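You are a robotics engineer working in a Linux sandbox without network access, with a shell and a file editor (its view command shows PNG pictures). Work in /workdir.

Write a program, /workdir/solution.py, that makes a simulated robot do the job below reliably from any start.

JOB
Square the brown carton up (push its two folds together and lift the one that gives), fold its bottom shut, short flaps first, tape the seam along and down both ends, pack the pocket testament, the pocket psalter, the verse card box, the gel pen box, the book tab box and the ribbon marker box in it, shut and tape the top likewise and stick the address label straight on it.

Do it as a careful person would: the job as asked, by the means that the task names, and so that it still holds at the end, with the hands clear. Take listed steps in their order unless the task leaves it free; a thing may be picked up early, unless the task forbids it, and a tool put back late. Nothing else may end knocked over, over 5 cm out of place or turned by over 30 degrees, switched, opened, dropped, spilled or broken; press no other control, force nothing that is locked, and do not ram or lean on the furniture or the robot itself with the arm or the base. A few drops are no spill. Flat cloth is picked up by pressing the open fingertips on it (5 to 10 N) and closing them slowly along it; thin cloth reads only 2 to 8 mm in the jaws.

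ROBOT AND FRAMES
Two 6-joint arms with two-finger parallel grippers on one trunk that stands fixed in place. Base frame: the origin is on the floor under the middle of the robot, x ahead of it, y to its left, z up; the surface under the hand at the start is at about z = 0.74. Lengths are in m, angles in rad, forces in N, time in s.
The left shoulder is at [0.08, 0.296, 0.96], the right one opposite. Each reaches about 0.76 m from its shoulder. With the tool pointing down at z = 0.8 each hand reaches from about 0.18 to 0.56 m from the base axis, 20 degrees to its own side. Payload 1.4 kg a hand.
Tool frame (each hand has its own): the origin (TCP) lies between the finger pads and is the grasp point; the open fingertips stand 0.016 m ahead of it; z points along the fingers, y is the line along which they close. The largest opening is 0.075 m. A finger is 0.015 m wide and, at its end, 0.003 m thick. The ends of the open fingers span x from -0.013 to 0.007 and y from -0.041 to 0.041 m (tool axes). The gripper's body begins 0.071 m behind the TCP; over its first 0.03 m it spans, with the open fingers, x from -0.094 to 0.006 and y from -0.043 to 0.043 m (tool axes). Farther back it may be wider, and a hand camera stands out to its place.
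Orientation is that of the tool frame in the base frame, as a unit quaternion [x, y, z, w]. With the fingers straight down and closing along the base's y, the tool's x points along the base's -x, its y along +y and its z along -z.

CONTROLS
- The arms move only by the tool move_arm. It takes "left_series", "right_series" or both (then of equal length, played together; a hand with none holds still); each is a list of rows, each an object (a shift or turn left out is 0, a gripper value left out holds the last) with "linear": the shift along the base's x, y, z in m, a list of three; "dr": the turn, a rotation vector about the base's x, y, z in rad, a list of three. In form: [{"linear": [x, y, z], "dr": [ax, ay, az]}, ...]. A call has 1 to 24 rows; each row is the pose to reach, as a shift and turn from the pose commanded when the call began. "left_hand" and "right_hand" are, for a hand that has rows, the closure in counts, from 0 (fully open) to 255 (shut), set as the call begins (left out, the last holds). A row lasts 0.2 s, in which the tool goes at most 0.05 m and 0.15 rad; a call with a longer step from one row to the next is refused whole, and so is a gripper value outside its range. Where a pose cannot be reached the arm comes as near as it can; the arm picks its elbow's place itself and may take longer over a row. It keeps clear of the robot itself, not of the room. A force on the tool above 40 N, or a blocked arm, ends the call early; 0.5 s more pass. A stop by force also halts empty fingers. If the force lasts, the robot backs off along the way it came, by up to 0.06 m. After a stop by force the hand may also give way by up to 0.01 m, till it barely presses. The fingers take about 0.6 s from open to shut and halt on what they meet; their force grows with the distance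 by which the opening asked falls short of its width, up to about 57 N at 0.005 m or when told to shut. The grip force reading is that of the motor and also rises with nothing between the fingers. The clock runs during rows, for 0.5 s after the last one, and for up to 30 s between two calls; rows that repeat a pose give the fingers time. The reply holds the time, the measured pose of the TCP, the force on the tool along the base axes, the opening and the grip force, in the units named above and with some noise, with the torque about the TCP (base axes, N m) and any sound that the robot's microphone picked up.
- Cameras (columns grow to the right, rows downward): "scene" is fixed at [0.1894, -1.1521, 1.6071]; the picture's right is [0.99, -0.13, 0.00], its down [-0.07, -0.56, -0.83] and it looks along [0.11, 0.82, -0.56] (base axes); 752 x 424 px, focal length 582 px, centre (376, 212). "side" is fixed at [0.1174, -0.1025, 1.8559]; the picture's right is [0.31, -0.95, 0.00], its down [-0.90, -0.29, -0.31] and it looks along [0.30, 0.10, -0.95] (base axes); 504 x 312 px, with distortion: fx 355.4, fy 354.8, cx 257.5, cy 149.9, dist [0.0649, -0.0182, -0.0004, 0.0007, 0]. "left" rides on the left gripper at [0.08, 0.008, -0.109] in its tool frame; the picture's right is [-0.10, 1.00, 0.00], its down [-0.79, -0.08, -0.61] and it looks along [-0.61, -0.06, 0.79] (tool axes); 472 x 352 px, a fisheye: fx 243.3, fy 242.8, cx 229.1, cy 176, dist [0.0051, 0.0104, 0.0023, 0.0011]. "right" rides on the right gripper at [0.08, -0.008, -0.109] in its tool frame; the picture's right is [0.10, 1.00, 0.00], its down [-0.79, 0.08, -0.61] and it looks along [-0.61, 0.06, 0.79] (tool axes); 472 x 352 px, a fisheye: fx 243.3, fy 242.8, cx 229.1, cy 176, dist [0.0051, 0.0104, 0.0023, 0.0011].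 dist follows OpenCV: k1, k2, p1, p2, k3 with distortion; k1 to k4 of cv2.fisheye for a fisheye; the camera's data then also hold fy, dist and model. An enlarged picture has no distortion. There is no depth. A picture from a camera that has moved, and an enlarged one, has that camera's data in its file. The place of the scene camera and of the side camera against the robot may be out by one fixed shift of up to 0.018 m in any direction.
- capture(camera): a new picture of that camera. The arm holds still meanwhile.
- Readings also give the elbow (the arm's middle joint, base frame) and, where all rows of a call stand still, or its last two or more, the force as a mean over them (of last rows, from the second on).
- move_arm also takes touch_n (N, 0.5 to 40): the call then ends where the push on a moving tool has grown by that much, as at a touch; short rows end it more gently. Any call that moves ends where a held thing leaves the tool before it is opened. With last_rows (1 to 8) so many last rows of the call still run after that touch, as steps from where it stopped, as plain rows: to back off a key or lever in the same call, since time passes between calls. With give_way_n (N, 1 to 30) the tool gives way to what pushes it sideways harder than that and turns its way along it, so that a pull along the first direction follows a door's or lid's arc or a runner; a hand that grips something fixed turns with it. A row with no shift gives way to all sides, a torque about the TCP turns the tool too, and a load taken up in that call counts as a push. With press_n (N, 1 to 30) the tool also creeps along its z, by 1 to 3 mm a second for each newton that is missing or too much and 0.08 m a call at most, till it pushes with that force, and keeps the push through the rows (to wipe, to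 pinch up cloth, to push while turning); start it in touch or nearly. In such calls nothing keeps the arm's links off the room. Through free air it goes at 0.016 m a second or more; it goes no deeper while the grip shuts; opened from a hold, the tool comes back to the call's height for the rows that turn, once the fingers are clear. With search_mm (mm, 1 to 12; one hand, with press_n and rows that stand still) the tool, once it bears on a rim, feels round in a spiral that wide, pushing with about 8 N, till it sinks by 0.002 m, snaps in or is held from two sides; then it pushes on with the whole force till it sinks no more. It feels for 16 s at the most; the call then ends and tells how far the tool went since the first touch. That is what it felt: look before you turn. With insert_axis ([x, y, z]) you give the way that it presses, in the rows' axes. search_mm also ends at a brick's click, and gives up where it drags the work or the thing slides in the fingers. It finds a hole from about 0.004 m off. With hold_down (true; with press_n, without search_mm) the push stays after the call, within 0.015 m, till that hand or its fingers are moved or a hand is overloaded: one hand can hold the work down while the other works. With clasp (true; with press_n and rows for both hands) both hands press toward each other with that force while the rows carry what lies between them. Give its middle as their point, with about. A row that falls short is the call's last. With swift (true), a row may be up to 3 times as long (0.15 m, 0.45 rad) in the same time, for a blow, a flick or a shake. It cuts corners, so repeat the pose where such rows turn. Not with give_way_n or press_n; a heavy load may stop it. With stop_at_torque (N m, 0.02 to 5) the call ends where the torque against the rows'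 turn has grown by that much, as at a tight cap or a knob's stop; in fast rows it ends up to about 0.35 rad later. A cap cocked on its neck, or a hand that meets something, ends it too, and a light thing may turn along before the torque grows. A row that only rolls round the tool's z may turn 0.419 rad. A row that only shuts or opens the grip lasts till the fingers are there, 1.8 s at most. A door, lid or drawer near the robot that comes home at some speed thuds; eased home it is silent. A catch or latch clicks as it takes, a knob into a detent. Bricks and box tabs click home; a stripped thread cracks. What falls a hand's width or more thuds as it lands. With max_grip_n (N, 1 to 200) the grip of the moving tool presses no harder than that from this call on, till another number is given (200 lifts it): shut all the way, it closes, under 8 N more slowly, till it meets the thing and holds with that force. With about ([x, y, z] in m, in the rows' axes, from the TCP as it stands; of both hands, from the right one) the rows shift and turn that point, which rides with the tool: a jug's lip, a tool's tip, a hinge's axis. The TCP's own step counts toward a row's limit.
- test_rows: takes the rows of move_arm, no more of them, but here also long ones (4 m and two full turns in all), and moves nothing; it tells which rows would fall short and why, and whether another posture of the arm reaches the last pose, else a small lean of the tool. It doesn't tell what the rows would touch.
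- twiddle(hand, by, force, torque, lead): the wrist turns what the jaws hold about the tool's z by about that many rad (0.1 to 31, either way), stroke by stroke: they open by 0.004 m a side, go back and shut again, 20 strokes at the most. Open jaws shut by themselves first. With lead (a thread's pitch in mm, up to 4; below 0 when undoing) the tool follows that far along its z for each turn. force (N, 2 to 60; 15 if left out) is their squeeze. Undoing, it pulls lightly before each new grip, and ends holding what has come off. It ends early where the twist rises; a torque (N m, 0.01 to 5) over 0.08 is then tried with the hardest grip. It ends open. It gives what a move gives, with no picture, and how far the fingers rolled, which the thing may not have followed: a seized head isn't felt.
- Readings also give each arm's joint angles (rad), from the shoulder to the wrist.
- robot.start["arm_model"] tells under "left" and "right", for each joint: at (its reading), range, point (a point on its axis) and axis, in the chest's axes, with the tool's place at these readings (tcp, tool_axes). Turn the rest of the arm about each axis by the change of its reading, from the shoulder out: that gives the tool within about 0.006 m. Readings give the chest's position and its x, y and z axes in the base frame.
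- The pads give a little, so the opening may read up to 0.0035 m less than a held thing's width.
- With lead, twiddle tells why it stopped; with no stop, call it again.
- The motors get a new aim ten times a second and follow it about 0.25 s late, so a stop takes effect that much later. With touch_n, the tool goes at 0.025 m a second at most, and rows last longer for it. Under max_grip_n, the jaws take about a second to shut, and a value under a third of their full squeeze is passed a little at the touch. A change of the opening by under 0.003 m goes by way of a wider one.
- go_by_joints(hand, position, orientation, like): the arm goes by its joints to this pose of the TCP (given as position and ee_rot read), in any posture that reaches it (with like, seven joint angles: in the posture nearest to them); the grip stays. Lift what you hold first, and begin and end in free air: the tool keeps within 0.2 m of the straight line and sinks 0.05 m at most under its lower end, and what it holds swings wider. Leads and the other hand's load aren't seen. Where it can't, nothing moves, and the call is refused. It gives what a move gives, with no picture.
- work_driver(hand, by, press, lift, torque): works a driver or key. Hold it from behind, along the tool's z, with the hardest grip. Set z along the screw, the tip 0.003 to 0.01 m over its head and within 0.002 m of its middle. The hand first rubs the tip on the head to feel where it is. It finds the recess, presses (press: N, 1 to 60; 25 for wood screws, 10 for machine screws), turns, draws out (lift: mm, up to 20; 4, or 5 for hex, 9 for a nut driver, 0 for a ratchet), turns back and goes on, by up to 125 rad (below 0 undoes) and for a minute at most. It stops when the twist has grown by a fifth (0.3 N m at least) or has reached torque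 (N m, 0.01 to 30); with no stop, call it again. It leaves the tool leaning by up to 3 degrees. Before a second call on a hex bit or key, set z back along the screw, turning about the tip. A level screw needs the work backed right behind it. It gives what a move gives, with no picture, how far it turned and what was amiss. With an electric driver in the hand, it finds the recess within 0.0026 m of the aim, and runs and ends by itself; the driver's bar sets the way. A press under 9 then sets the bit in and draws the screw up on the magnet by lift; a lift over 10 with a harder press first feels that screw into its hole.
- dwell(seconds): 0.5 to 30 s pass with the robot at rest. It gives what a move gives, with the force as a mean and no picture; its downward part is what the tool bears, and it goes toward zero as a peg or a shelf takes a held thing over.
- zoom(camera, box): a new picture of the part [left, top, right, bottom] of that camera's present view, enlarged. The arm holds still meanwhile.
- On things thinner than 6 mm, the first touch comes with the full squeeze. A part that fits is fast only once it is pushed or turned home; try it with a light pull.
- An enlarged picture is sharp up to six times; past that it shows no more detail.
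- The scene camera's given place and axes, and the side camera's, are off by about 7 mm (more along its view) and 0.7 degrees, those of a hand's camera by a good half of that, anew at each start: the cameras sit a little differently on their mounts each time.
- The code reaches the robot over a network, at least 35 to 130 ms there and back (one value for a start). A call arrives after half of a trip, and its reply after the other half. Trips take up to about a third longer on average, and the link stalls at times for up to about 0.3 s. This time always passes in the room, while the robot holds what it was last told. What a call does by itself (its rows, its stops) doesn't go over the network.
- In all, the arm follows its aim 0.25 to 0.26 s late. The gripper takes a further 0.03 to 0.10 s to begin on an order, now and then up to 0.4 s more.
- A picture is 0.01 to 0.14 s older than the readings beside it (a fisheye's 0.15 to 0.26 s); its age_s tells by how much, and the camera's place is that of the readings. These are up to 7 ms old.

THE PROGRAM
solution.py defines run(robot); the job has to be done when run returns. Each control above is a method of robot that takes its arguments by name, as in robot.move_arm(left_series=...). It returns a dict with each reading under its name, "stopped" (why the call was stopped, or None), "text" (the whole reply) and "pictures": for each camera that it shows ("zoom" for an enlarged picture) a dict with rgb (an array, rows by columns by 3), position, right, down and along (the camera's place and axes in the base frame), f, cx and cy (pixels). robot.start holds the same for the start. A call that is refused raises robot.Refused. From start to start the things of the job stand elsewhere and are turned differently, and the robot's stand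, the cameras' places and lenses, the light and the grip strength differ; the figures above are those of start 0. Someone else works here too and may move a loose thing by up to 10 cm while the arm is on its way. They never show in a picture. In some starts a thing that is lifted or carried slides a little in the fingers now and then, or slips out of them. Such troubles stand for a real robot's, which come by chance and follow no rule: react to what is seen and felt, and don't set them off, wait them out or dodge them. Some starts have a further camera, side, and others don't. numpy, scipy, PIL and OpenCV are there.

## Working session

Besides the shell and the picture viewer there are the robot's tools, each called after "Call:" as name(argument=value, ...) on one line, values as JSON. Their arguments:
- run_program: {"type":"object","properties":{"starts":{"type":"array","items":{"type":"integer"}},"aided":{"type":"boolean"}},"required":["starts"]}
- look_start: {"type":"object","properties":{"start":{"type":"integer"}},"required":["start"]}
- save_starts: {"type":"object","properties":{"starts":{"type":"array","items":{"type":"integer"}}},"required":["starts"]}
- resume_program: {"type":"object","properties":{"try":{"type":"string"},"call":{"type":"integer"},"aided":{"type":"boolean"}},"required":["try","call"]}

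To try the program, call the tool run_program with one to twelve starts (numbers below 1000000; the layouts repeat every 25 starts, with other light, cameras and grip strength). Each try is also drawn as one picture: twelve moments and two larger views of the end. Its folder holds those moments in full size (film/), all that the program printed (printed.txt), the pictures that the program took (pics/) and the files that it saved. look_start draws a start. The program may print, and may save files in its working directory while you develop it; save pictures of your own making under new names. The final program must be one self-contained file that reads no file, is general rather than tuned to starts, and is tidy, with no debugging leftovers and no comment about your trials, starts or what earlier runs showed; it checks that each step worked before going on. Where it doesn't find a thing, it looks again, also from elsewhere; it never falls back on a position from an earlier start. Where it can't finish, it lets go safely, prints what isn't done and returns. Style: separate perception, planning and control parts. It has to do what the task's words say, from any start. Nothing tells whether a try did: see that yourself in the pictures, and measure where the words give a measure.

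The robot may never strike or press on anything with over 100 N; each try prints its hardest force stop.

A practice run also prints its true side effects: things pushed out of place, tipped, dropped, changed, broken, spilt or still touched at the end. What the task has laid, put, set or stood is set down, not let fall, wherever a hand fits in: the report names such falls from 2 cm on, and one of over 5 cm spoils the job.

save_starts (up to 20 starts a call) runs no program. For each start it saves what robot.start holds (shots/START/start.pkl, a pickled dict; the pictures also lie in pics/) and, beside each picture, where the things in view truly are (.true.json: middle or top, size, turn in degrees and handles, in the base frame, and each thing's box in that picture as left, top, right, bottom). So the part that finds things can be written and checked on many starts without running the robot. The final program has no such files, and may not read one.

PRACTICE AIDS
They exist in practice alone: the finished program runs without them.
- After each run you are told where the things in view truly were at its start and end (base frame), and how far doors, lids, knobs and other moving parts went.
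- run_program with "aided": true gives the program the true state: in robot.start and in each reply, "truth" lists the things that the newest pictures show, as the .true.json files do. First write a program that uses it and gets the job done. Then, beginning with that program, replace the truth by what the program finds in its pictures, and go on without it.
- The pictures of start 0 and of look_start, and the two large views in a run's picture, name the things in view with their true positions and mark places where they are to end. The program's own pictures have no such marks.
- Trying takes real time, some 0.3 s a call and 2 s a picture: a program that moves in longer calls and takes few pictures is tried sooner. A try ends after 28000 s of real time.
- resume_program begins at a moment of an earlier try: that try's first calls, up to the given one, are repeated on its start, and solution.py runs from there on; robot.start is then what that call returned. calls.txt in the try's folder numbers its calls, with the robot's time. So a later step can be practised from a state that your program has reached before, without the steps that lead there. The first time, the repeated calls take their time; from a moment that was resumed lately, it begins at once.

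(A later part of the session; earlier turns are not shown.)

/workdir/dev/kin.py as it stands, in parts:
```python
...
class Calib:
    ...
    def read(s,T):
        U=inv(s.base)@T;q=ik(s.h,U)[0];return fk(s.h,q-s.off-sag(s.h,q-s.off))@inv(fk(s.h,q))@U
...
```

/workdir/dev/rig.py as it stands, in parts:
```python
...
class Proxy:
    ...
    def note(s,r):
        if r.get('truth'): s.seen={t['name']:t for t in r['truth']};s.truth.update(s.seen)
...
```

```bash
cd /workdir; ls tools; cat tools/log; echo; W=200 tools/log '.' 401 094 | head -60
```

```text
bak
build
creep
dry
dryall
ed
log
mont.py
py
rips
sol
sub.py
sum
v
#!/bin/bash
# log pattern [start] [run]: the dev log of the last run (of that start)
d=$(ls -d /workdir/runs/${3:-*}_start${2:-*} | sort -V | tail -1)
grep -E "${1:-.}" $d/log.txt | sed 's/  */ /g; s/\[ /[/g; s/, /,/g; s/ 0\./ ./g; s/find_//' | cut -c1-${W:-170}

== step 0 call 0 0s cpu 0 find the things
 plan look .60 .2s distance=0.274 tilt=45.8 swing=-15 roll=66.2 hover:arms[0]=0.60
 *67 calibrate 403,124,-10 J [2 -2 4 0 2 -1] q 18 views min .64 med .77 9s
 *72 gun tilt 0/0 home 0,0,0 true 0,-4,0 q .76 0s
 *75 label -1,-5,0 q .94 0s
 *82 overview -1,-1,0 -2,0,0 -2,-2,0 -2,0,2 -4,1,1 -1,1,0 q 1.00 1.00 .85 1.00 .93 1.00 1s
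== step 1 call 82 177s cpu 11 square the carton
 plan crack .61 11.2s left_pitch=0 right_pitch=2.52 left_x=0.025 right_x=-0.00905 gap=0.0173 brace:l.free[0]=0.61(finger/box) crease:l.free[12]=0.62(finger/box)
 *89 stayed True q .87@1 0s
 #90 crack.lower l:e[0 1 2] F[0 0 2] r:e[0 1 2] F[0 0 3] | carton[0.411,0.121,0.742] y-100.0 t0 gun[0.426,-0.232,0.769] y3.0 t0
 #91 crack.feel l:e[0 1 2] F[-5 0 4] r:e[0 0 4] F[-1 0 9] | carton[0.411,0.121,0.742] y-100.0 t0 gun[0.426,-0.232,0.769] y3.0 t0
 #92 crack.rise l:e[0 1 -1] F[-5 -1 0] r:e[-1 0 -1] F[1 0 -3] | carton[0.411,0.121,0.742] y-100.0 t0 gun[0.426,-0.232,0.769] y3.0 t0
 #93 crack.meet l:e[1 1 0] F[-4 -1 2] r:e[-1 -2 1] F[-5 -4 2] | carton[0.413,0.125,0.742] y-101.0 t0 gun[0.426,-0.232,0.769] y3.0 t0
 #94 crack.brace l:e[1 0 2] F[-6 0 4] r:e[-1 -2 1] F[-4 -4 1] | carton[0.413,0.125,0.742] y-101.0 t0 gun[0.426,-0.232,0.769] y3.0 t0
 #95 crack.load l:e[6 12 -4] F[-4 4 6] r:e[-16 -24 0] F[-6 -9 1] | carton[0.413,0.126,0.742] y-101.0 t0 gun[0.426,-0.232,0.769] y3.0 t0
 #96 crack.slide l:e[7 14 -4] F[6 8 6] r:e[-16 -26 0] F[2 -3 3] | carton[0.413,0.126,0.742] y-101.0 t0 gun[0.426,-0.232,0.769] y3.0 t0
 #97 crack.lift l:e[18 37 -22] F[10 20 7] r:e[-26 -42 -24] F[-8 -19 1] | carton[0.413,0.124,0.742] y-100.0 t0 lw=17 gun[0.426,-0.232,0.769] y3.0 t0
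 #98 crack.crease l:e[0 3 1] F[-5 1 4] r:e[-4 -4 0] F[0 -1 3] | carton[0.413,0.125,0.742] y-101.0 t0 lw=29
 #99 crack.free l:e[-1 -2 -2] F[1 0 -3] r:e[0 0 -1] F[0 0 -4] | carton[0.413,0.124,0.742] y-101.0 t0 lw=24
 *106 carton 404,130,-11 t0 w24 true -1,3,0 t0 w24 q .99 .99 1s
 plan raise .81 6.7s y=0.0546 left_pitch=0.434 right_pitch=10 lean=20.5 brace:l.free[0]=0.81(finger/box)
 *113 stayed True q .72@4 0s
 #114 raise.lower l:e[0 2 1] F[0 1 2] r:e[-1 0 1] F[0 0 2] | carton[0.413,0.124,0.742] y-101.0 t0 lw=24
 #115 raise.brace l:e[-1 2 1] F[-3 1 4] | carton[0.413,0.124,0.742] y-101.0 t0 lw=24
 #116 raise.catch l:e[3 13 -6] F[-3 4 -3] r:e[-1 -6 -4] F[-5 -6 1] | carton[0.414,0.128,0.743] y-100.0 t0 lw=59
the right hand has missed its contact
 *128 carton 396,212,-5 t0 w30 true 5,6,-3 t0 w31 q .25 .54 .26 1s
square the carton: the walls have sprung back
 *135 gun tilt 0/0 home 0,-1,0 true 0,-5,0 q .75 0s
 plan raise -0.78 6.3s y=0.0544 left_pitch=0 right_pitch=10 lean=33 catch:l.free[6]=-0.78(finger/box)
square the carton: there is no room for the hands
 *142 gun tilt 0/0 home 0,-1,0 true -1,-5,0 q .74 0s
 plan raise -0.78 6.7s y=0.0544 left_pitch=0 right_pitch=10 lean=33 catch:l.free[6]=-0.78(finger/box)
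square the carton: there is no room for the hands
FAIL gave up
```

```bash
cd /workdir; W=230 tools/log '.' 411 094 | sed -n '/step 12/,$p' | sed 's/ gun\[.*//' | head -70
```

```text
== step 12 call 517 1107s cpu 81 pack the goods
 plan pick 1.96 .0s pitch=35 roll=0 
 *520 item 518,431,61 true 2,0,0 q 1.00 0s
 plan pick 1.96 .0s pitch=35 roll=0 
 plan pick 1.96 .0s pitch=35 roll=0 
 *523 sights True true 2,-1,0 q .83 0s
 plan pick 1.96 .0s pitch=35 roll=0 
 #525 pick.lower l:e[0 -1 1] F[0 0 2] | box[0.534,0.433,0.75] y-29.0 t0
 #526 None l:e[0 0 0] F[0 0 1] w=0.0395 | box[0.534,0.433,0.75] y-29.0 t0
 plan stow .98 .0s y=-0.052 lean=16.6 entry_x=0.03 entry_y=0 entry_lean=5 
 #530 stow.enter l:e[-1 0 1] F[3 -2 2] | box[0.499,-0.047,0.83] y-177.0 t17
 #531 stow.land l:e[0 -1 3] F[0 1 4] | box[0.5,-0.049,0.805] y-177.0 t18
 #532 None l:e[1 0 2] F[-1 0 2] w=0.0465 | box[0.502,-0.049,0.799] y-177.0 t0
 #533 stow.free l:e[-1 0 3] F[-8 6 -4] | box[0.502,-0.049,0.799] y-177.0 t0
 *535 packed True 37,-53,2 true 0,1,2 q 0s
 *542 carton 444,1,3 t3 w92 0/0/0/0 true 0,-2,0 t3 w90 1/-0/-1/-1 q .79 1s
== step 13 call 542 1152s cpu 83 fold the top
 plan short_flaps 1.05 .4s pin_x=0.0281 pin_lean=27.7 
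 *548 stayed True q .74@1 0s
 #549 short_flaps.fold l:e[0 -3 5] F[-5 1 3] r:e[1 3 7] F[-2 -2 9] | label[0.435,-0.375,0.815] y-90.0 t0 box[0.502,-0.049,0.799] y-177.0 t0 carton[0.539,0.01,0.792] y-87.0 t90 lt=112 rt=109
 #551 short_flaps.bend l:e[3 -11 4] F[-4 -1 2] | label[0.435,-0.375,0.815] y-90.0 t0 box[0.502,-0.049,0.799] y-177.0 t0 carton[0.539,0.01,0.792] y-87.0 t90 lt=149 rt=109
 #552 short_flaps.out l:e[-1 1 -1] F[-1 0 -3] r:e[1 0 -3] F[-4 -1 -4] | label[0.435,-0.375,0.815] y-90.0 t0 box[0.502,-0.049,0.799] y-177.0 t0 carton[0.539,0.01,0.792] y-87.0 t90 rt=64
 #553 short_flaps.turn r:e[0 0 0] F[2 0 1] | label[0.435,-0.375,0.815] y-90.0 t0 box[0.502,-0.049,0.799] y-177.0 t0 carton[0.539,0.01,0.792] y-87.0 t90 rt=64
 #554 short_flaps.pin r:e[17 25 16] F[3 5 14] | label[0.435,-0.375,0.815] y-90.0 t0 box[0.502,-0.049,0.799] y-177.0 t0 carton[0.539,0.01,0.792] y-87.0 t90 rt=109
 plan long_flaps .79 1.7s near_pitch=3 near_lean=46.8 far_pitch=31.7 far_lean=52 fold:arms[6]=0.79
 #560 short_flaps.unpin r:e[1 -2 0] F[-9 -4 -3] | label[0.435,-0.375,0.815] y-90.0 t0 box[0.522,-0.084,0.799] y163.0 t0 carton[0.578,-0.043,0.792] y-109.0 t90 bt=52 rt=87
 #562 long_flaps.lower r:e[2 5 15] F[-6 0 5] | label[0.435,-0.375,0.815] y-90.0 t0 box[0.522,-0.085,0.799] y163.0 t0 carton[0.578,-0.043,0.792] y-109.0 t90 bt=52 ft=-4 rt=87
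 #564 long_flaps.fold r:e[36 4 29] F[9 2 6] | label[0.435,-0.375,0.815] y-90.0 t0 box[0.521,-0.084,0.8] y163.0 t1 carton[0.577,-0.044,0.794] y-109.0 t91 bt=82
 #565 long_flaps.press r:e[42 8 32] F[10 5 5] | label[0.435,-0.375,0.815] y-90.0 t0 box[0.517,-0.086,0.799] y161.0 t0 carton[0.574,-0.047,0.792] y-110.0 t90 ft=-3
 #566 long_flaps.free l:e[0 0 -1] F[0 1 -3] r:e[0 0 -3] F[0 0 -3] | label[0.435,-0.375,0.815] y-90.0 t0 box[0.515,-0.074,0.799] y168.0 t0 carton[0.567,-0.027,0.792] y-103.0 t90 bt=50 rt=87
 *572 carton 474,-15,-12 t3 w91 48/0/86/86 true 0,-2,1 t3 w90 50/-1/88/87 q .79 .74 .81 .67 .81 2s
fold the top: a flap still stands up
 plan carry -0.11 9.4s x=0.43 y=0.029 yaw=6.32 margin=0.023 nearer=0.03 spread=0.04 left_dip=65 right_dip=65 left_cone=35.5 right_cone=38 cone_gain=3.44 ease=1.05 near:r.free[0]=-0.11(body/gun)
 *584 stayed True q .57@2 0s
 #585 carry.near l:e[0 1 3] F[0 1 2] r:e[-1 1 2] F[-2 -2 7] | label[0.435,-0.375,0.815] y-90.0 t0 box[0.515,-0.074,0.799] y168.0 t0 carton[0.567,-0.027,0.792] y-103.0 t90 rt=87
 #586 carry.clasp l:e[12 14 -12] F[-1 16 1] r:e[5 -12 -13] F[-4 -19 -1] | label[0.435,-0.375,0.815] y-90.0 t0 box[0.517,-0.072,0.799] y168.0 t0 carton[0.569,-0.026,0.793] y-103.0 t90 rt=87
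 #587 carry.turn l:e[7 11 -16] F[1 14 -5] r:e[14 -16 -21] F[-1 -18 -1] | label[0.435,-0.375,0.815] y-90.0 t0 box[0.494,-0.02,0.803] y-172.0 t4 carton[0.527,0.042,0.8] y-83.0 t90 bt=50 rt=87
 #588 carry.land l:e[9 15 -14] F[-1 27 5] r:e[13 -12 -4] F[1 -22 8] | label[0.435,-0.375,0.815] y-90.0 t0 box[0.495,-0.017,0.799] y-173.0 t0 carton[0.529,0.044,0.792] y-84.0 t90 rt=87
 #589 carry.free l:e[0 0 -1] F[1 -1 -4] r:e[-1 0 -1] F[1 1 -3] | label[0.435,-0.375,0.815] y-90.0 t0 box[0.493,-0.018,0.799] y-173.0 t0 carton[0.527,0.043,0.792] y-84.0 t90 bt=50 rt=87
 *597 carton 432,31,7 t3 w90 48/0/86/86 true -1,-1,1 t3 w90 50/-1/88/87 q .81 .81 1s
 plan long_flaps .80 1.5s near_pitch=3 near_lean=46.8 far_pitch=31.7 far_lean=52 fold:arms[6]=0.80
 #600 long_flaps.lower l:e[1 0 0] F[0 0 2] r:e[2 0 3] F[0 0 3] | label[0.435,-0.375,0.815] y-90.0 t0 box[0.493,-0.018,0.799] y-173.0 t0 carton[0.527,0.043,0.792] y-84.0 t90 bt=50 rt=87
 #602 long_flaps.fold l:e[11 -14 25] F[-3 18 29] r:e[7 -3 5] F[5 -8 6] | label[0.435,-0.375,0.815] y-90.0 t0 box[0.385,-0.035,0.799] y169.0 t0 carton[0.432,0.014,0.792] y-99.0 t90 bt=77
 #603 long_flaps.press l:e[22 -18 30] F[1 0 15] r:e[9 2 6] F[4 0 1] | label[0.435,-0.375,0.815] y-90.0 t0 box[0.38,-0.031,0.799] y169.0 t0 carton[0.427,0.017,0.792] y-100.0 t90 ft=-3 lt=103
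 #604 long_flaps.free l:e[1 1 -1] F[0 0 -4] r:e[1 0 -3] F[0 2 -5] | label[0.435,-0.375,0.815] y-90.0 t0 box[0.394,-0.026,0.799] y161.0 t0 carton[0.448,0.014,0.792] y-108.0 t90 bt=52 rt=85
 *610 carton 358,36,-18 t3 w94 48/0/86/86 true 1,1,0 t3 w92 52/-2/89/85 q .32 .64 .64 .31 .58 2s
fold the top: a flap still stands up
 plan carry -2.20 7.8s x=0.425 y=0.027 yaw=7.28 margin=0.023 nearer=-0.012 spread=0.04 left_dip=56.2 right_dip=54.4 left_cone=35.7 right_cone=38 cone_gain=1.5 ease=0 clasp:r.joint[1]=-2.20[28 47 75 -101 -19 130] turn:r.joint[0]=-2
fold the top: there is no room for the hands
FAIL gave up
```

```bash
cd /workdir; for s in 400 402 404 407 408 413 416 418 421 411; do echo "-- $s"; W=400 tools/log '.' $s 094 | sed -n '/step 13/,/step 14/p' | grep -E "short_flaps.pin|unpin|long_flaps.(fold|free)|plan long|stop" | sed -E 's/ gun\[[^]]*\] y[-0-9.]+ t[0-9]+//; s/ (label|box|testament|psalter)\[[^]]*\] y[-0-9.]+ t[0-9]+//g; s/short_flaps/sf/; s/long_flaps/lf/' | cut -c1-160| head -8; done
```

```text
-- 400
 #532 sf.pin r:e[14 15 14] F[-3 -2 25] | carton[0.473,-0.019,0.792] y-87.0 t90 rt=109
 plan lf .66 1.4s near_pitch=3 near_lean=46.3 far_pitch=31.8 far_lean=52.3 press:l.free[0]=0.66(cam/stand)
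 #538 sf.unpin r:e[1 -1 -3] F[-2 -1 -3] | carton[0.474,-0.019,0.792] y-88.0 t90
 #542 lf.fold r:e[11 12 25] F[-2 -6 16] | carton[0.475,-0.02,0.792] y-88.0 t90
 #544 lf.free l:e[0 2 -1] F[0 -1 -3] r:e[-1 1 -1] F[5 2 -3] | carton[0.475,-0.019,0.792] y-88.0 t90 bt=53 ft=52
-- 402
 #522 sf.pin r:e[14 24 15] F[2 5 14] | carton[0.522,-0.039,0.792] y-89.0 t90 rt=109
 plan lf 1.00 .0s near_pitch=3 near_lean=46 far_pitch=32 far_lean=52 
 #528 sf.unpin r:e[1 0 -2] F[-5 -1 -4] | carton[0.529,-0.044,0.792] y-92.0 t90
 #532 lf.fold r:e[4 15 26] F[-4 -4 15] | carton[0.529,-0.044,0.792] y-92.0 t90
 #534 lf.free l:e[1 0 -2] F[-2 0 -3] r:e[-1 0 -1] F[-1 1 -3] | carton[0.529,-0.044,0.792] y-92.0 t90 bt=53 ft=52
-- 404
 #535 sf.pin r:e[12 18 15] F[0 2 20] | carton[0.51,-0.006,0.792] y-86.0 t90 rt=109
 plan lf 1.00 .0s near_pitch=3 near_lean=46 far_pitch=32 far_lean=52 
 #541 sf.unpin r:e[-1 0 -1] F[-1 -1 -2] | carton[0.511,-0.007,0.792] y-86.0 t90
 #545 lf.fold r:e[7 13 25] F[-2 -4 15] | carton[0.511,-0.007,0.792] y-86.0 t90
 #547 lf.free l:e[1 0 -3] F[-1 0 -3] r:e[-1 1 -1] F[-1 0 -3] | carton[0.511,-0.007,0.792] y-86.0 t90 bt=53 ft=52
-- 407
 #518 sf.pin r:e[13 17 16] F[-4 0 21] | carton[0.516,-0.016,0.792] y-89.0 t90 rt=109
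 plan lf 1.12 .0s near_pitch=3 near_lean=46 far_pitch=32 far_lean=52 
 #524 sf.unpin r:e[1 0 1] F[-6 -2 -4] | carton[0.518,-0.016,0.792] y-89.0 t90
 #528 lf.fold r:e[11 12 28] F[-2 -4 14] | carton[0.519,-0.016,0.792] y-90.0 t90
 #530 lf.free l:e[0 2 -2] F[-2 1 -4] r:e[0 0 -2] F[0 0 -3] | carton[0.519,-0.016,0.792] y-90.0 t90 bt=53 ft=52
-- 408
 #644 sf.pin r:e[14 16 12] F[0 2 16] | carton[0.503,-0.047,0.792] y-88.0 t90 ft=-6 lt=71 rt=109
 plan lf 1.10 .0s near_pitch=3 near_lean=46 far_pitch=32 far_lean=52 
stopped in row 22 (left hand): the force on the tool passed its limit at 48 N (the readings are from after the stop); the commanded pose is now the measured one
 #675 sf.pin r:e[15 15 13] F[-2 0 16] | carton[0.515,-0.054,0.792] y-93.0 t90 bt=3 ft=-6 rt=109
 plan lf 1.12 .0s near_pitch=3 near_lean=46 far_pitch=32 far_lean=52 
 #681 sf.unpin r:e[-1 -1 -2] F[-2 -1 -4] | carton[0.515,-0.054,0.792] y-93.0 t90 ft=-6 lt=94 lw=87
 #685 lf.fold r:e[9 12 24] F[-2 -3 13] | carton[0.516,-0.054,0.792] y-93.0 t90 lt=94
 #687 lf.free l:e[0 0 -2] F[-1 1 -2] r:e[1 1 -1] F[3 1 -3] | carton[0.516,-0.054,0.792] y-93.0 t90 bt=53 ft=52 lt=93 lw=87
-- 413
 #506 sf.pin r:e[10 19 13] F[1 3 15] | carton[0.485,0.04,0.792] y-80.0 t90 rt=109
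 plan lf 1.08 .0s near_pitch=3 near_lean=46 far_pitch=32 far_lean=52 
 #512 sf.unpin r:e[0 1 0] F[-1 -1 -2] | carton[0.486,0.04,0.792] y-81.0 t90
 #516 lf.fold r:e[7 12 24] F[-2 -5 14] | carton[0.486,0.04,0.792] y-81.0 t90
 #518 lf.free l:e[1 -1 -1] F[1 1 -3] r:e[0 1 -2] F[0 0 -5] | carton[0.486,0.04,0.792] y-81.0 t90 bt=53 ft=52
-- 416
 #665 sf.pin r:e[15 14 17] F[-2 -1 23] | carton[0.501,-0.021,0.792] y-86.0 t89 rt=109
 plan lf 1.11 .0s near_pitch=3 near_lean=46 far_pitch=32 far_lean=52 
 #671 sf.unpin r:e[1 0 -3] F[-2 -2 -3] | carton[0.501,-0.021,0.792] y-86.0 t89
 #675 lf.fold r:e[10 11 26] F[-2 -6 14] | carton[0.501,-0.022,0.792] y-86.0 t90
 #677 lf.free l:e[0 -1 -1] F[0 0 -3] r:e[0 0 -1] F[0 0 -2] | carton[0.5,-0.022,0.793] y-86.0 t90 bt=53 ft=52
-- 418
 #591 sf.pin r:e[12 16 14] F[1 2 19] | carton[0.533,-0.062,0.792] y-89.0 t90 rt=109
 plan lf 1.00 .0s near_pitch=3 near_lean=46 far_pitch=32 far_lean=52 
 #597 sf.unpin r:e[1 1 0] F[-7 -2 -3] | carton[0.536,-0.063,0.792] y-91.0 t90
 #601 lf.fold r:e[8 12 24] F[-2 -5 14] | carton[0.536,-0.063,0.792] y-91.0 t90
 #603 lf.free l:e[1 -1 -2] F[3 -2 -3] r:e[0 1 -1] F[0 1 -4] | carton[0.536,-0.063,0.792] y-91.0 t90 bt=53 ft=52
-- 421
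 #536 sf.pin r:e[13 20 17] F[0 2 18] | carton[0.511,0.026,0.792] y-86.0 t90 lt=93 rt=109
 plan lf 1.14 .0s near_pitch=3 near_lean=46 far_pitch=32 far_lean=52 
 #542 sf.unpin r:e[0 -1 -3] F[-5 -2 -4] | carton[0.513,0.026,0.792] y-86.0 t90 lt=93
 #546 lf.fold r:e[8 15 28] F[-2 -6 13] | carton[0.513,0.026,0.792] y-86.0 t90 lt=93
 #548 lf.free l:e[1 0 1] F[1 -1 -3] r:e[0 1 -2] F[1 0 -3] | carton[0.513,0.026,0.792] y-86.0 t90 bt=53 ft=52 lt=93
-- 411
 #554 sf.pin r:e[17 25 16] F[3 5 14] | carton[0.539,0.01,0.792] y-87.0 t90 rt=109
 plan lf .79 1.7s near_pitch=3 near_lean=46.8 far_pitch=31.7 far_lean=52 fold:arms[6]=0.79
 #560 sf.unpin r:e[1 -2 0] F[-9 -4 -3] | carton[0.578,-0.043,0.792] y-109.0 t90 bt=52 rt=87
 #564 lf.fold r:e[36 4 29] F[9 2 6] | carton[0.577,-0.044,0.794] y-109.0 t91 bt=82
 #566 lf.free l:e[0 0 -1] F[0 1 -3] r:e[0 0 -3] F[0 0 -3] | carton[0.567,-0.027,0.792] y-103.0 t90 bt=50 rt=87
 plan lf .80 1.5s near_pitch=3 near_lean=46.8 far_pitch=31.7 far_lean=52 fold:arms[6]=0.80
 #602 lf.fold l:e[11 -14 25] F[-3 18 29] r:e[7 -3 5] F[5 -8 6] | carton[0.432,0.014,0.792] y-99.0 t90 bt=77
 #604 lf.free l:e[1 1 -1] F[0 0 -4] r:e[1 0 -3] F[0 2 -5] | carton[0.448,0.014,0.792] y-108.0 t90 bt=52 rt=85
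```

```bash
cd /workdir; cat > tools/lg <<'E'
#!/bin/bash
# lg start run from to [keep]: the log between two patterns, without other things' places
W=600 tools/log '.' $1 $2 | sed -n "/$3/,/$4/p" | sed -E "s/ (${DROP:-gun|label|box|testament|psalter})\[[^]]*\] y[-0-9.]+ t[0-9]+//g; s/0\.([0-9])/.\1/g; s/carton\[/c[/" | cut -c1-${W:-150}
E
chmod +x tools/lg; tools/lg 408 094 'step 1 ' 'step 2 ' | head -24; echo; tools/lg 408 094 'step 12' 'step 14' | head -42
```

```text
== step 1 call 77 162s cpu 16 square the carton
 plan crack 1.40 .1s left_pitch=0 right_pitch=0 left_x=.019 right_x=0 gap=.018 
 *83 stayed True q .95@1 0s
 #84 crack.lower l:e[-14 -78 68] F[-1 0 3] r:e[-1 6 6] F[0 0 3] | c[.386,.007,.742] y-101.0 t0
 #85 crack.feel l:e[-16 -77 67] F[-1 1 2] r:e[-1 7 6] F[0 -1 2] | c[.386,.007,.742] y-101.0 t0
the left hand has missed its contact
 *98 carton 394,6,-11 t0 w2 true 0,2,0 t0 w2 q .96 .97 1s
square the carton: the fold has not given
 *105 gun tilt 0/0 home -2,-1,-1 true 3,-5,0 q .76 0s
 plan crack 1.39 .3s left_pitch=0 right_pitch=0 left_x=.019 right_x=0 gap=.018 
 *112 stayed True q .96@1 0s
 #113 crack.lower l:e[0 1 2] F[-5 1 2] r:e[-1 0 2] F[-1 0 2] | c[.386,.007,.742] y-101.0 t0
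 #114 crack.feel l:e[0 0 4] F[-3 0 8] r:e[-1 0 3] F[-2 0 5] | c[.386,.007,.742] y-101.0 t0
 #115 crack.rise l:e[0 0 -2] F[5 -2 -2] r:e[-1 1 -1] F[0 0 -2] | c[.386,.007,.742] y-101.0 t0
 #116 crack.meet l:e[0 2 0] F[-4 0 3] r:e[-2 -2 0] F[-4 -2 2] | c[.388,.012,.742] y-102.0 t0
 #117 crack.brace l:e[0 1 2] F[-1 0 4] r:e[-2 -2 0] F[-3 -2 3] | c[.388,.012,.742] y-102.0 t0
 #118 crack.load l:e[3 11 -3] F[6 7 6] r:e[-13 -20 1] F[2 -5 -1] | c[.388,.012,.742] y-102.0 t0
 #119 crack.slide l:e[3 13 -3] F[0 10 6] r:e[-13 -20 1] F[-2 -7 0] | c[.388,.012,.742] y-102.0 t0
 #120 crack.lift l:e[13 40 -23] F[10 23 4] r:e[-17 -43 -20] F[-7 -20 2] | c[.388,.012,.754] y-101.0 t6
 #121 crack.crease l:e[0 5 1] F[-2 4 5] r:e[-2 -2 0] F[0 0 2] | c[.388,.015,.742] y-102.0 t0 lw=28
 #122 crack.free l:e[-1 -1 -2] F[-2 0 -2] r:e[0 -1 -2] F[3 0 -3] | c[.388,.014,.742] y-102.0 t0 lw=22
 *129 carton 397,13,-12 t0 w23 true 1,2,0 t0 w22 q .93 .93 1s
 plan raise .73 6.4s y=-.0499 left_pitch=0 right_pitch=9.88 lean=24.7 lower:l.free[0]=.77(finger/box) brace:l.free[0]=.73(finger/box)
 *136 stayed True q .74@3 0s

== step 12 call 560 1242s cpu 106 pack the goods
 *563 item 222,289,26 true -2,2,0 q 1.00 0s
 plan drag .12 2.7s pitch=41.9 yaw=-5.18 roll=110 hover:l.free[0]=.12(finger/stand)
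 #565 drag.hook l:e[27 4 34] F[1 0 1] | c[.502,-.053,.792] y-88.0 t90
 #566 drag.draw l:e[29 5 32] F[-6 -1 2] | c[.502,-.053,.792] y-88.0 t90
 #567 drag.free l:e[30 6 30] F[1 0 -3] | c[.502,-.053,.792] y-88.0 t90
 *576 overview -3,2,0 q .72 0s
 *579 item 224,220,28 true -3,2,0 q .70 1s
 plan drag .27 2.5s pitch=49.6 yaw=5.26 roll=-110 hover:l.free[0]=.27(finger/stand)
 #583 drag.hook l:e[28 5 33] F[-3 -1 2] | c[.502,-.053,.792] y-88.0 t90
 #584 drag.draw l:e[29 4 31] F[6 -1 -4] | c[.502,-.053,.792] y-88.0 t90
 #585 drag.free l:e[30 5 16] F[4 0 -3] | c[.502,-.053,.792] y-88.0 t90
pack the goods: left hand out of reach,approached as far as the arm can: row 4 (row 4: joint 4 at its end (1 is at the shoulder); short by .013 m and 
 *595 carton 434,-58,2 t3 w88 3/-1/2/-3 true 1,1,0 t3 w88 1/-0/1/-2 q .81 1s
 *601 packed False q 0s
 *604 item 225,220,29 true -2,2,0 q 1.00 0s
 plan drag .33 2.4s pitch=49.9 yaw=5.26 roll=-110 hover:l.free[0]=.33(finger/stand)
 #606 drag.hook l:e[11 0 18] F[-2 -1 3] | c[.502,-.053,.792] y-88.0 t90
 #607 drag.draw l:e[11 0 18] F[-4 0 3] | c[.502,-.053,.792] y-88.0 t90
 #608 drag.free l:e[16 1 11] F[5 -1 -2] | c[.502,-.053,.792] y-88.0 t90
 *611 item 344,220,30 true -3,1,1 q .96 0s
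 plan pick 1.81 .0s pitch=35 roll=0 
 plan pick 1.81 .0s pitch=35 roll=0 
 *614 sights True true -1,1,1 q .66 0s
 plan pick 1.88 .0s pitch=35 roll=0 
 #616 pick.lower l:e[13 1 11] F[-1 0 2] | c[.502,-.053,.792] y-88.0 t90
 #617 None l:e[14 2 10] F[0 0 0] w=.0535 | c[.502,-.053,.792] y-88.0 t90
 plan stow .57 2.1s y=-.0595 lean=14.4 entry_x=-.0083 entry_y=.00325 entry_lean=6.16 free:l.work[0]=.57(finger/carton)
 #621 stow.enter l:e[13 3 13] F[-11 9 -1] | c[.502,-.053,.792] y-88.0 t90
 #622 stow.land l:e[13 4 15] F[0 1 2] | c[.502,-.053,.792] y-88.0 t90
 #623 None l:e[14 2 14] F[-7 6 0] w=.0603 | c[.502,-.053,.792] y-88.0 t90
 #624 stow.free l:e[13 2 11] F[-4 7 -3] | c[.502,-.053,.792] y-88.0 t90
 *626 packed True -19,-45,3 true 2,-1,-1 q 0s
 *632 carton 434,-55,2 t3 w85 3/-1/2/-3 true 1,4,1 t3 w88 1/-0/1/-2 q .77 1s
== step 13 call 632 1393s cpu 121 fold the top
 plan short_flaps .88 .5s pin_x=.028 pin_lean=25 hover:r.free[0]=.88(finger/carton)
 *638 stayed True q .69@2 0s
 #639 short_flaps.fold l:e[23 -4 24] F[-2 3 17] r:e[1 3 3] F[-6 -2 4] | c[.503,-.048,.792] y-88.0 t90 rt=109
 #641 short_flaps.bend l:e[43 -12 28] F[-3 2 24] | c[.503,-.048,.792] y-88.0 t90 lt=121 rt=109
 #642 short_flaps.out l:e[15 3 10] F[-4 2 -3] r:e[0 -1 -2] F[0 1 -3] | c[.503,-.047,.792] y-88.0 t90 ft=-6 lt=71 rt=64
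 #643 short_flaps.turn r:e[0 0 1] F[1 0 2] | c[.503,-.047,.792] y-88.0 t90 ft=-6 lt=71 rt=64
 #644 short_flaps.pin r:e[14 16 12] F[0 2 16] | c[.503,-.047,.792] y-88.0 t90 ft=-6 lt=71 rt=109
```

```bash
cd /workdir; ls runs/094_start408 | grep -v -E '^(see|snap|v)' | head; sed -n '76,84p;562,566p;584,588p' runs/094_start408/calls.txt | cut -c1-260; grep -n "def " dev/rig.py | head -40
```

```text
calls.txt
film
film.png
log.txt
pics
printed.txt
solution.py
76 161.6 s dwell
77 161.7 s zoom
78 165.3 s move_arm
79 170.7 s move_arm
80 171.9 s dwell
81 172.0 s zoom
82 173.2 s dwell
83 173.3 s zoom
84 174.6 s move_arm
562 1248.0 s dwell
563 1248.2 s zoom
564 1255.2 s move_arm
565 1257.2 s move_arm
566 1261.1 s move_arm
584 1306.5 s move_arm
585 1308.0 s move_arm
586 1309.6 s dwell
587 1309.8 s zoom
588 1310.6 s go_by_joints
7:    def __init__(s,robot,n=0):
10:    def note(s,r):
12:    def __getattr__(s,k):
13:        def f(**kw):
16:    def state(s,only=None):
25:def tune(self,build,*a,**k):
31:def roller(c):
37:def play(self,*moves,**o):
39:def follow(self,m,o):
53:def of(m,h):
59:def send(self,rows,o):
68:def err(A,B,m=360):return '%d,%d,%d'%(*((origin(A)-origin(B))[:2]*1e3).round(),round((heading(A)-heading(B)+m/2)%m-m/2))
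69:def true_carton(T,tumbles):
73:def cs(c):return f"t{c.tumbles} w{c.wall:.0f}"+(' '+'/'.join('%.0f'%a for a in c.upper_flaps) if c.tumbles%2 else '')
75:def spy(name,show):
77:    def g(*a,**k):r=f(*a,**k);Q.append(show(r));return r
82:    def glance(s,h,X,r):
84:    def compare(s,name,a,r):
110:def logged(name):
111:    def g(s,*a,**k):
129:    def __init__(s,robot):sol.Scout=lambda c:0;Job.__init__(s,robot);s.scout=Eyes.__new__(Eyes);s.scout.control,s.scout.world=s.control,s.world
130:    def hands(s,name):
132:    def shot(s,name,X=None,r=.25,cam=None):
140:def withdraw(c):
144:def run(robot,src=None,step=0,upto=99,tries=None,**opt):
```

```bash
cd /workdir; sed -n '1,67p;138,175p' dev/rig.py | cut -c1-260; head -c 1500 runs/094_start408/printed.txt
```

```text
"""dev wrapper: call counting, snapshots, logging, truth-backed perception"""
import sys;sys.path.insert(0,'/workdir/dev')
import sol,pickle,glob,time,traceback
from sol import *
from fake import explain,fmt
class Proxy:
    def __init__(s,robot,n=0):
        s.r=robot;s.n=n;s.start=robot.start;s.Refused=robot.Refused;s.truth={};s.seen={};s.note(robot.start)
        if 'left_position' not in s.start: s.start=s.dwell(seconds=.5)
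    def note(s,r):
        if r.get('truth'): s.seen={t['name']:t for t in r['truth']};s.truth.update(s.seen)
    def __getattr__(s,k):
        def f(**kw):
            r=getattr(s.r,k)(**kw);s.n+=1;s.note(r);return r
        return f
    def state(s,only=None):
        o=[]
        for n,t in sorted(s.seen.items()):
            if 'now' in t:
                if min(abs(t['now']),abs(t['now']-90))>2.5 and 'back wall' not in n and 'right wall' not in n:o.append(''.join(a[0] for a in n.split()[2:4])+f"={t['now']:.0f}")
            elif n in('brown carton',only) or (n=='address label' and len(JOB[0].world.packed)==6 and JOB[0].world.hold is None) or (n=='red tape gun' and JOB[0].world.hold is None):o.append(f"{n.split()[-1]}{t['centre']} y{t['yaw']} t{t['tilt']}")
        return ' '.join(o)
NAMES={};OPT=dict(shots=(),verbose=True)
_tune=Planner.tune
def tune(self,build,*a,**k):
    t=time.time();p=_tune(self,build,*a,**k);n=build.__qualname__.split('.')[0][5:]
    for key,m in p.moves.items(): m.label=f'{n}.{key}'
    if (p.room<.9 or (n!='look' and OPT['verbose'])) and not (n=='pick' and (a==(0,) or p.room<-1)): print(f' plan {n} {p.room:.2f} {time.time()-t:.1f}s',fmt(p.values),explain(self,p.moves,min(.9,p.room+.1)))
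    return p
Planner.tune=tune
def roller(c):
    j=JOB[0]
    if j.world.hold is None:return ' TIP'+''.join(str(np.round(place(inverse(j.world.carton.mouth),[place(c.tool(h),[TIP])[0]])[0]*1e3).astype(int)) for h in HANDS) if OPT.get('tips') else ''
    G=c.tool('right')@inverse(gun_grip(*j.world.hold));M=inverse(j.world.carton.mouth)@G;t=c.robot.seen.get('red tape gun')
    return f" ROLL{np.round(origin(M)*1e3).astype(int)} t{np.degrees(np.arctan2(M[1,0],-M[2,0])):.0f}"+(f" d{np.round((origin(j.S@shift(t['centre']))-origin(G@at(-.1415,.0505)))*1e3).astype(int)}T{t['tilt']}" if t and hasattr(j,'S') else '')
_play=Control.play;_follow=Control.follow;LABS=[]
def play(self,*moves,**o):
    LABS[:]=[getattr(m,'label',None) for m in moves];self.heard=[];_play(self,*moves,**o)
def follow(self,m,o):
    lab=LABS.pop(0);self.ROWS=OPT.get('trace',{}).get(lab,24);n=len(self.heard)
    try:_follow(self,m,o)
    finally:
        if (lab or o or self.heard[n:]) and OPT['verbose']:
            s=''
            for h in m.paths:
                e=origin(self.tool(h))-origin(path(m.paths[h])[-1]);s+=f" {h[0]}:e{np.round(e*1e3).astype(int)} F{np.round(self.reply[h+'_ft_force']).astype(int)}"+(f" w={self.width(h)}" if o else '')
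            print(f"  #{self.robot.n} {lab}{s}{roller(self)}",''.join(h[0] for h in self.heard[n:]).upper(),'|',self.robot.state(OPT.get('item')))
    if lab in OPT.get('hand_shots',()): JOB[0].hands(lab)
    if lab in OPT['shots']: JOB[0].shot(lab)
    if lab in OPT.get('side_shots',()): JOB[0].shot(lab,cam='side')
Control.play=play;Control.follow=follow
_of=Move.of
def of(m,h):
    n=_of(m,h)
    if hasattr(m,'label'):n.label=m.label
    return n
Move.of=of
_send=Control.send
def send(self,rows,o):
    try:_send(self,rows,o)
    finally:self.heard+=[x for l in self.reply['text'].splitlines() if l.startswith('heard:') for x in l[6:].replace(',',' ').split()]
    if self.ROWS<24:
        print('     .',*[f"{h[0]}:e{np.round((origin(self.reading(h))-origin(rows[h][-1]))*1e3).astype(int)} F{np.round(self.reply[h+'_ft_force']).astype(int)}"+(f" q{np.degrees(self.reply[h+'_joint angles']).round().astype(int) if 0 else np.degrees(Arm(h).sol
        if OPT.get('film')=='hands':JOB[0].hands('t')
        elif OPT.get('film'):JOB[0].shot('t')
Control.send=send
JOB=[None]
        s.k+=1;cv2.imwrite(f'v{s.k:02d}_{name}.png'.replace(' ',''),z['rgb'][:,:,::-1]);return z
_withdraw=Control.withdraw
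def withdraw(c):
    if c.world.carton:JOB[0].shot(f'setback{c.robot.n}',r=.4)
    _withdraw(c)
Control.withdraw=withdraw
def run(robot,src=None,step=0,upto=99,tries=None,**opt):
    OPT.update(opt);R=Proxy(robot);sys.stdout=open('log.txt','w',buffering=1)
    job=JOB[0]=Dev(R)
    if tries:Dev.TRIES=tries
    if src:
        n,truth,job.scout.cameras,st=pickle.load(open(glob.glob(f'/workdir/runs/{src}/snap{step:02d}.pkl')[0],'rb'))
        R.n+=n;R.truth={**truth,**R.truth} if R.truth else {};job.world.__dict__.update(st.pop('world').__dict__);job.__dict__.update(st);job.k=0
    else: job.scene_data=robot.start['pictures']['scene'];Scout.__init__(job.scout,job.control)
    S=job.steps()
    for i in range(step,len(S)+1):
        pickle.dump((R.n,R.truth,job.scout.cameras,{k:v for k,v in job.__dict__.items() if k not in('control','scout','views')}),open(f'snap{i:02d}.pkl','wb'))
        print(f"== step {i} call {R.n} {job.control.reply['time']:.0f}s cpu {time.process_time():.0f}",S[i][0] if i<len(S) else 'end')
        if i>upto or i==len(S):
            if OPT.get('end'):job.shot('end',cam=OPT['end'])
            break
        try:
            if not job.attempt(*S[i]):print('FAIL gave up');job.give_up();break
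        except Exception: print('FAIL',[f'{f.name}:{f.lineno}' for f in traceback.extract_tb(sys.exc_info()[2])][1:],repr(sys.exc_info()[1]));break
    return job
```

```bash
cd /workdir; python3 - <<'E'
s=open('dev/rig.py').read()
s=s.replace("""            r=getattr(s.r,k)(**kw);s.n+=1;s.note(r);return r
""","""            r=getattr(s.r,k)(**kw);s.n+=1;s.note(r)
            if k in('move_arm','go_by_joints'):
                for l in r['text'].splitlines():
                    if not re.match(r'(time|left_|right_|chest|heard|stopped)',l):print(f'  !{s.n}',l[:420])
            return r
""")
s=s.replace("import sol,pickle","import re,sol,pickle")
open('dev/rig.py','w').write(s)
E
tools/sol "src='094_start408',step=1,upto=1,tries=1"
```

```text
(no output)
```

Call:
resume_program(try="094_start408", call=77, aided=true)

```text
start 408: the program ran to its end; ended at 202 s after 27 calls; force stops 1, the hardest at 40 N; side effects: none; picture: runs/095_start408/film.png
truly, at the start (base frame, m): brown carton middle [0.386, 0.007, 0.742], turned -101.0 degrees; pocket testament middle [0.216, 0.15, 0.752], turned 24.0 degrees; brown carton inside top [0.342, 0.016, 0.818], turned -101.0 degrees; pocket psalter middle [0.214, 0.289, 0.749], turned 116.0 degrees; verse card box middle [0.366, 0.183, 0.752], turned -115.0 degrees; gel pen box middle [0.45, 0.288, 0.751], turned 112.0 degrees; book tab box middle [0.309, 0.285, 0.75], turned 5.0 degrees; ribbon marker box middle [0.578, 0.187, 0.75], turned 78.0 degrees; address label middle [0.405, -0.535, 0.815], turned -84.0 degrees; brown carton front bottom flap middle [0.299, 0.024, 0.742], turned to 0.0 degrees (shut 90.0, open 0.0); brown carton back bottom flap middle [0.269, -0.123, 0.751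], turned to 0.0 degrees (shut 90.0, open 0.0); brown carton left bottom flap middle [0.31, 0.058, 0.748], turned to 0.0 degrees (shut 90.0, open 0.0); brown carton back wall middle [0.357, -0.14, 0.751], turned to 178.0 degrees (shut 90.0, open 0.0); brown carton right bottom flap middle [0.266, -0.158, 0.744], turned to -0.0 degrees (shut 90.0, open 0.0); brown carton left wall middle [0.393, 0.041, 0.748], turned to 2.0 degrees (shut 90.0, open 0.0); brown carton right wall middle [0.35, -0.175, 0.744], turned to 2.0 degrees (shut 90.0, open 0.0)
truly, at the end (base frame, m): brown carton middle [0.386, 0.007, 0.742], turned -101.0 degrees; pocket testament middle [0.216, 0.15, 0.752], turned 24.0 degrees; brown carton inside top [0.342, 0.016, 0.818], turned -101.0 degrees; pocket psalter middle [0.214, 0.289, 0.749], turned 116.0 degrees; verse card box middle [0.366, 0.183, 0.752], turned -115.0 degrees; gel pen box middle [0.45, 0.288, 0.751], turned 112.0 degrees; book tab box middle [0.309, 0.285, 0.75], turned 5.0 degrees; ribbon marker box middle [0.578, 0.187, 0.75], turned 78.0 degrees; address label middle [0.405, -0.535, 0.815], turned -84.0 degrees; brown carton back bottom flap middle [0.269, -0.123, 0.751], turned to 0.0 degrees (shut 90.0, open 0.0); brown carton right bottom flap middle [0.266, -0.158, 0.744], turned to -0.0 degrees (shut 90.0, open 0.0); brown carton back wall middle [0.357, -0.14, 0.751], turned to 178.0 degrees (shut 90.0, open 0.0); brown carton right wall middle [0.35, -0.175, 0.744], turned to 2.0 degrees (shut 90.0, open 0.0); brown carton left bottom flap middle [0.31, 0.058, 0.748], turned to 0.0 degrees (shut 90.0, open 0.0); brown carton front bottom flap middle [0.299, 0.024, 0.742], turned to 0.0 degrees (shut 90.0,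 open 0.0); brown carton back top flap middle [0.444, -0.158, 0.751], turned to 0.0 degrees (shut 90.0, open 0.0)
truly, parts that move: brown carton front bottom flap turns from 90 (shut) to 0 (open) degrees: 0 at the start, 0 to 0 on the way, 0 at the end; brown carton back bottom flap turns from 90 (shut) to 0 (open) degrees: 0 at the start, 0 to 0 on the way, 0 at the end; brown carton left bottom flap turns from 90 (shut) to 0 (open) degrees: 0 at the start, 0 to 0 on the way, 0 at the end; brown carton back wall turns from 90 (shut) to 0 (open) degrees: 178 at the start, 178 to 178 on the way, 178 at the end; brown carton right bottom flap turns from 90 (shut) to 0 (open) degrees: -0 at the start, -0 to -0 on the way, -0 at the end; brown carton left wall turns from 90 (shut) to 0 (open) degrees: 2 at the start, 2 to 2 on the way, 2 at the end; brown carton right wall turns from 90 (shut) to 0 (open) degrees: 2 at the start, 2 to 2 on the way, 2 at the end; brown carton right top flap turns from 90 (shut) to 0 (open) degrees: -0 at the start, -0 to -0 on the way, -0 at the end
```

```bash
cd /workdir; W=460 tools/log '.' 408 095 | head -14
```

```text
== step 1 call 77 162s cpu 1 square the carton
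 plan crack 1.40 .1s left_pitch=0 right_pitch=0 left_x=0.019 right_x=0 gap=0.018 
 !78 left joints allow a turn about the tool's z of: [2.618,-1.571]
 !78 stops so far: 1,the hardest at 40 N
 !79 right joints allow a turn about the tool's z of: [1.745,-2.443]
 !79 stops so far: 1,the hardest at 40 N
 *83 stayed True q .96@1 0s
 !84 left joints allow a turn about the tool's z of: [2.618,-1.571]
 !84 right joints allow a turn about the tool's z of: [1.745,-2.443]
 !84 stops so far: 1,the hardest at 40 N
 #84 crack.lower l:e[-15 -78 68] F[0 0 2] r:e[-2 6 5] F[1 -2 3] | carton[0.386,0.007,0.742] y-101.0 t0
 !85 left joints allow a turn about the tool's z of: [2.618,-1.571]
 !85 right joints allow a turn about the tool's z of: [1.745,-2.443]
 !85 stops so far: 1,the hardest at 40 N
```

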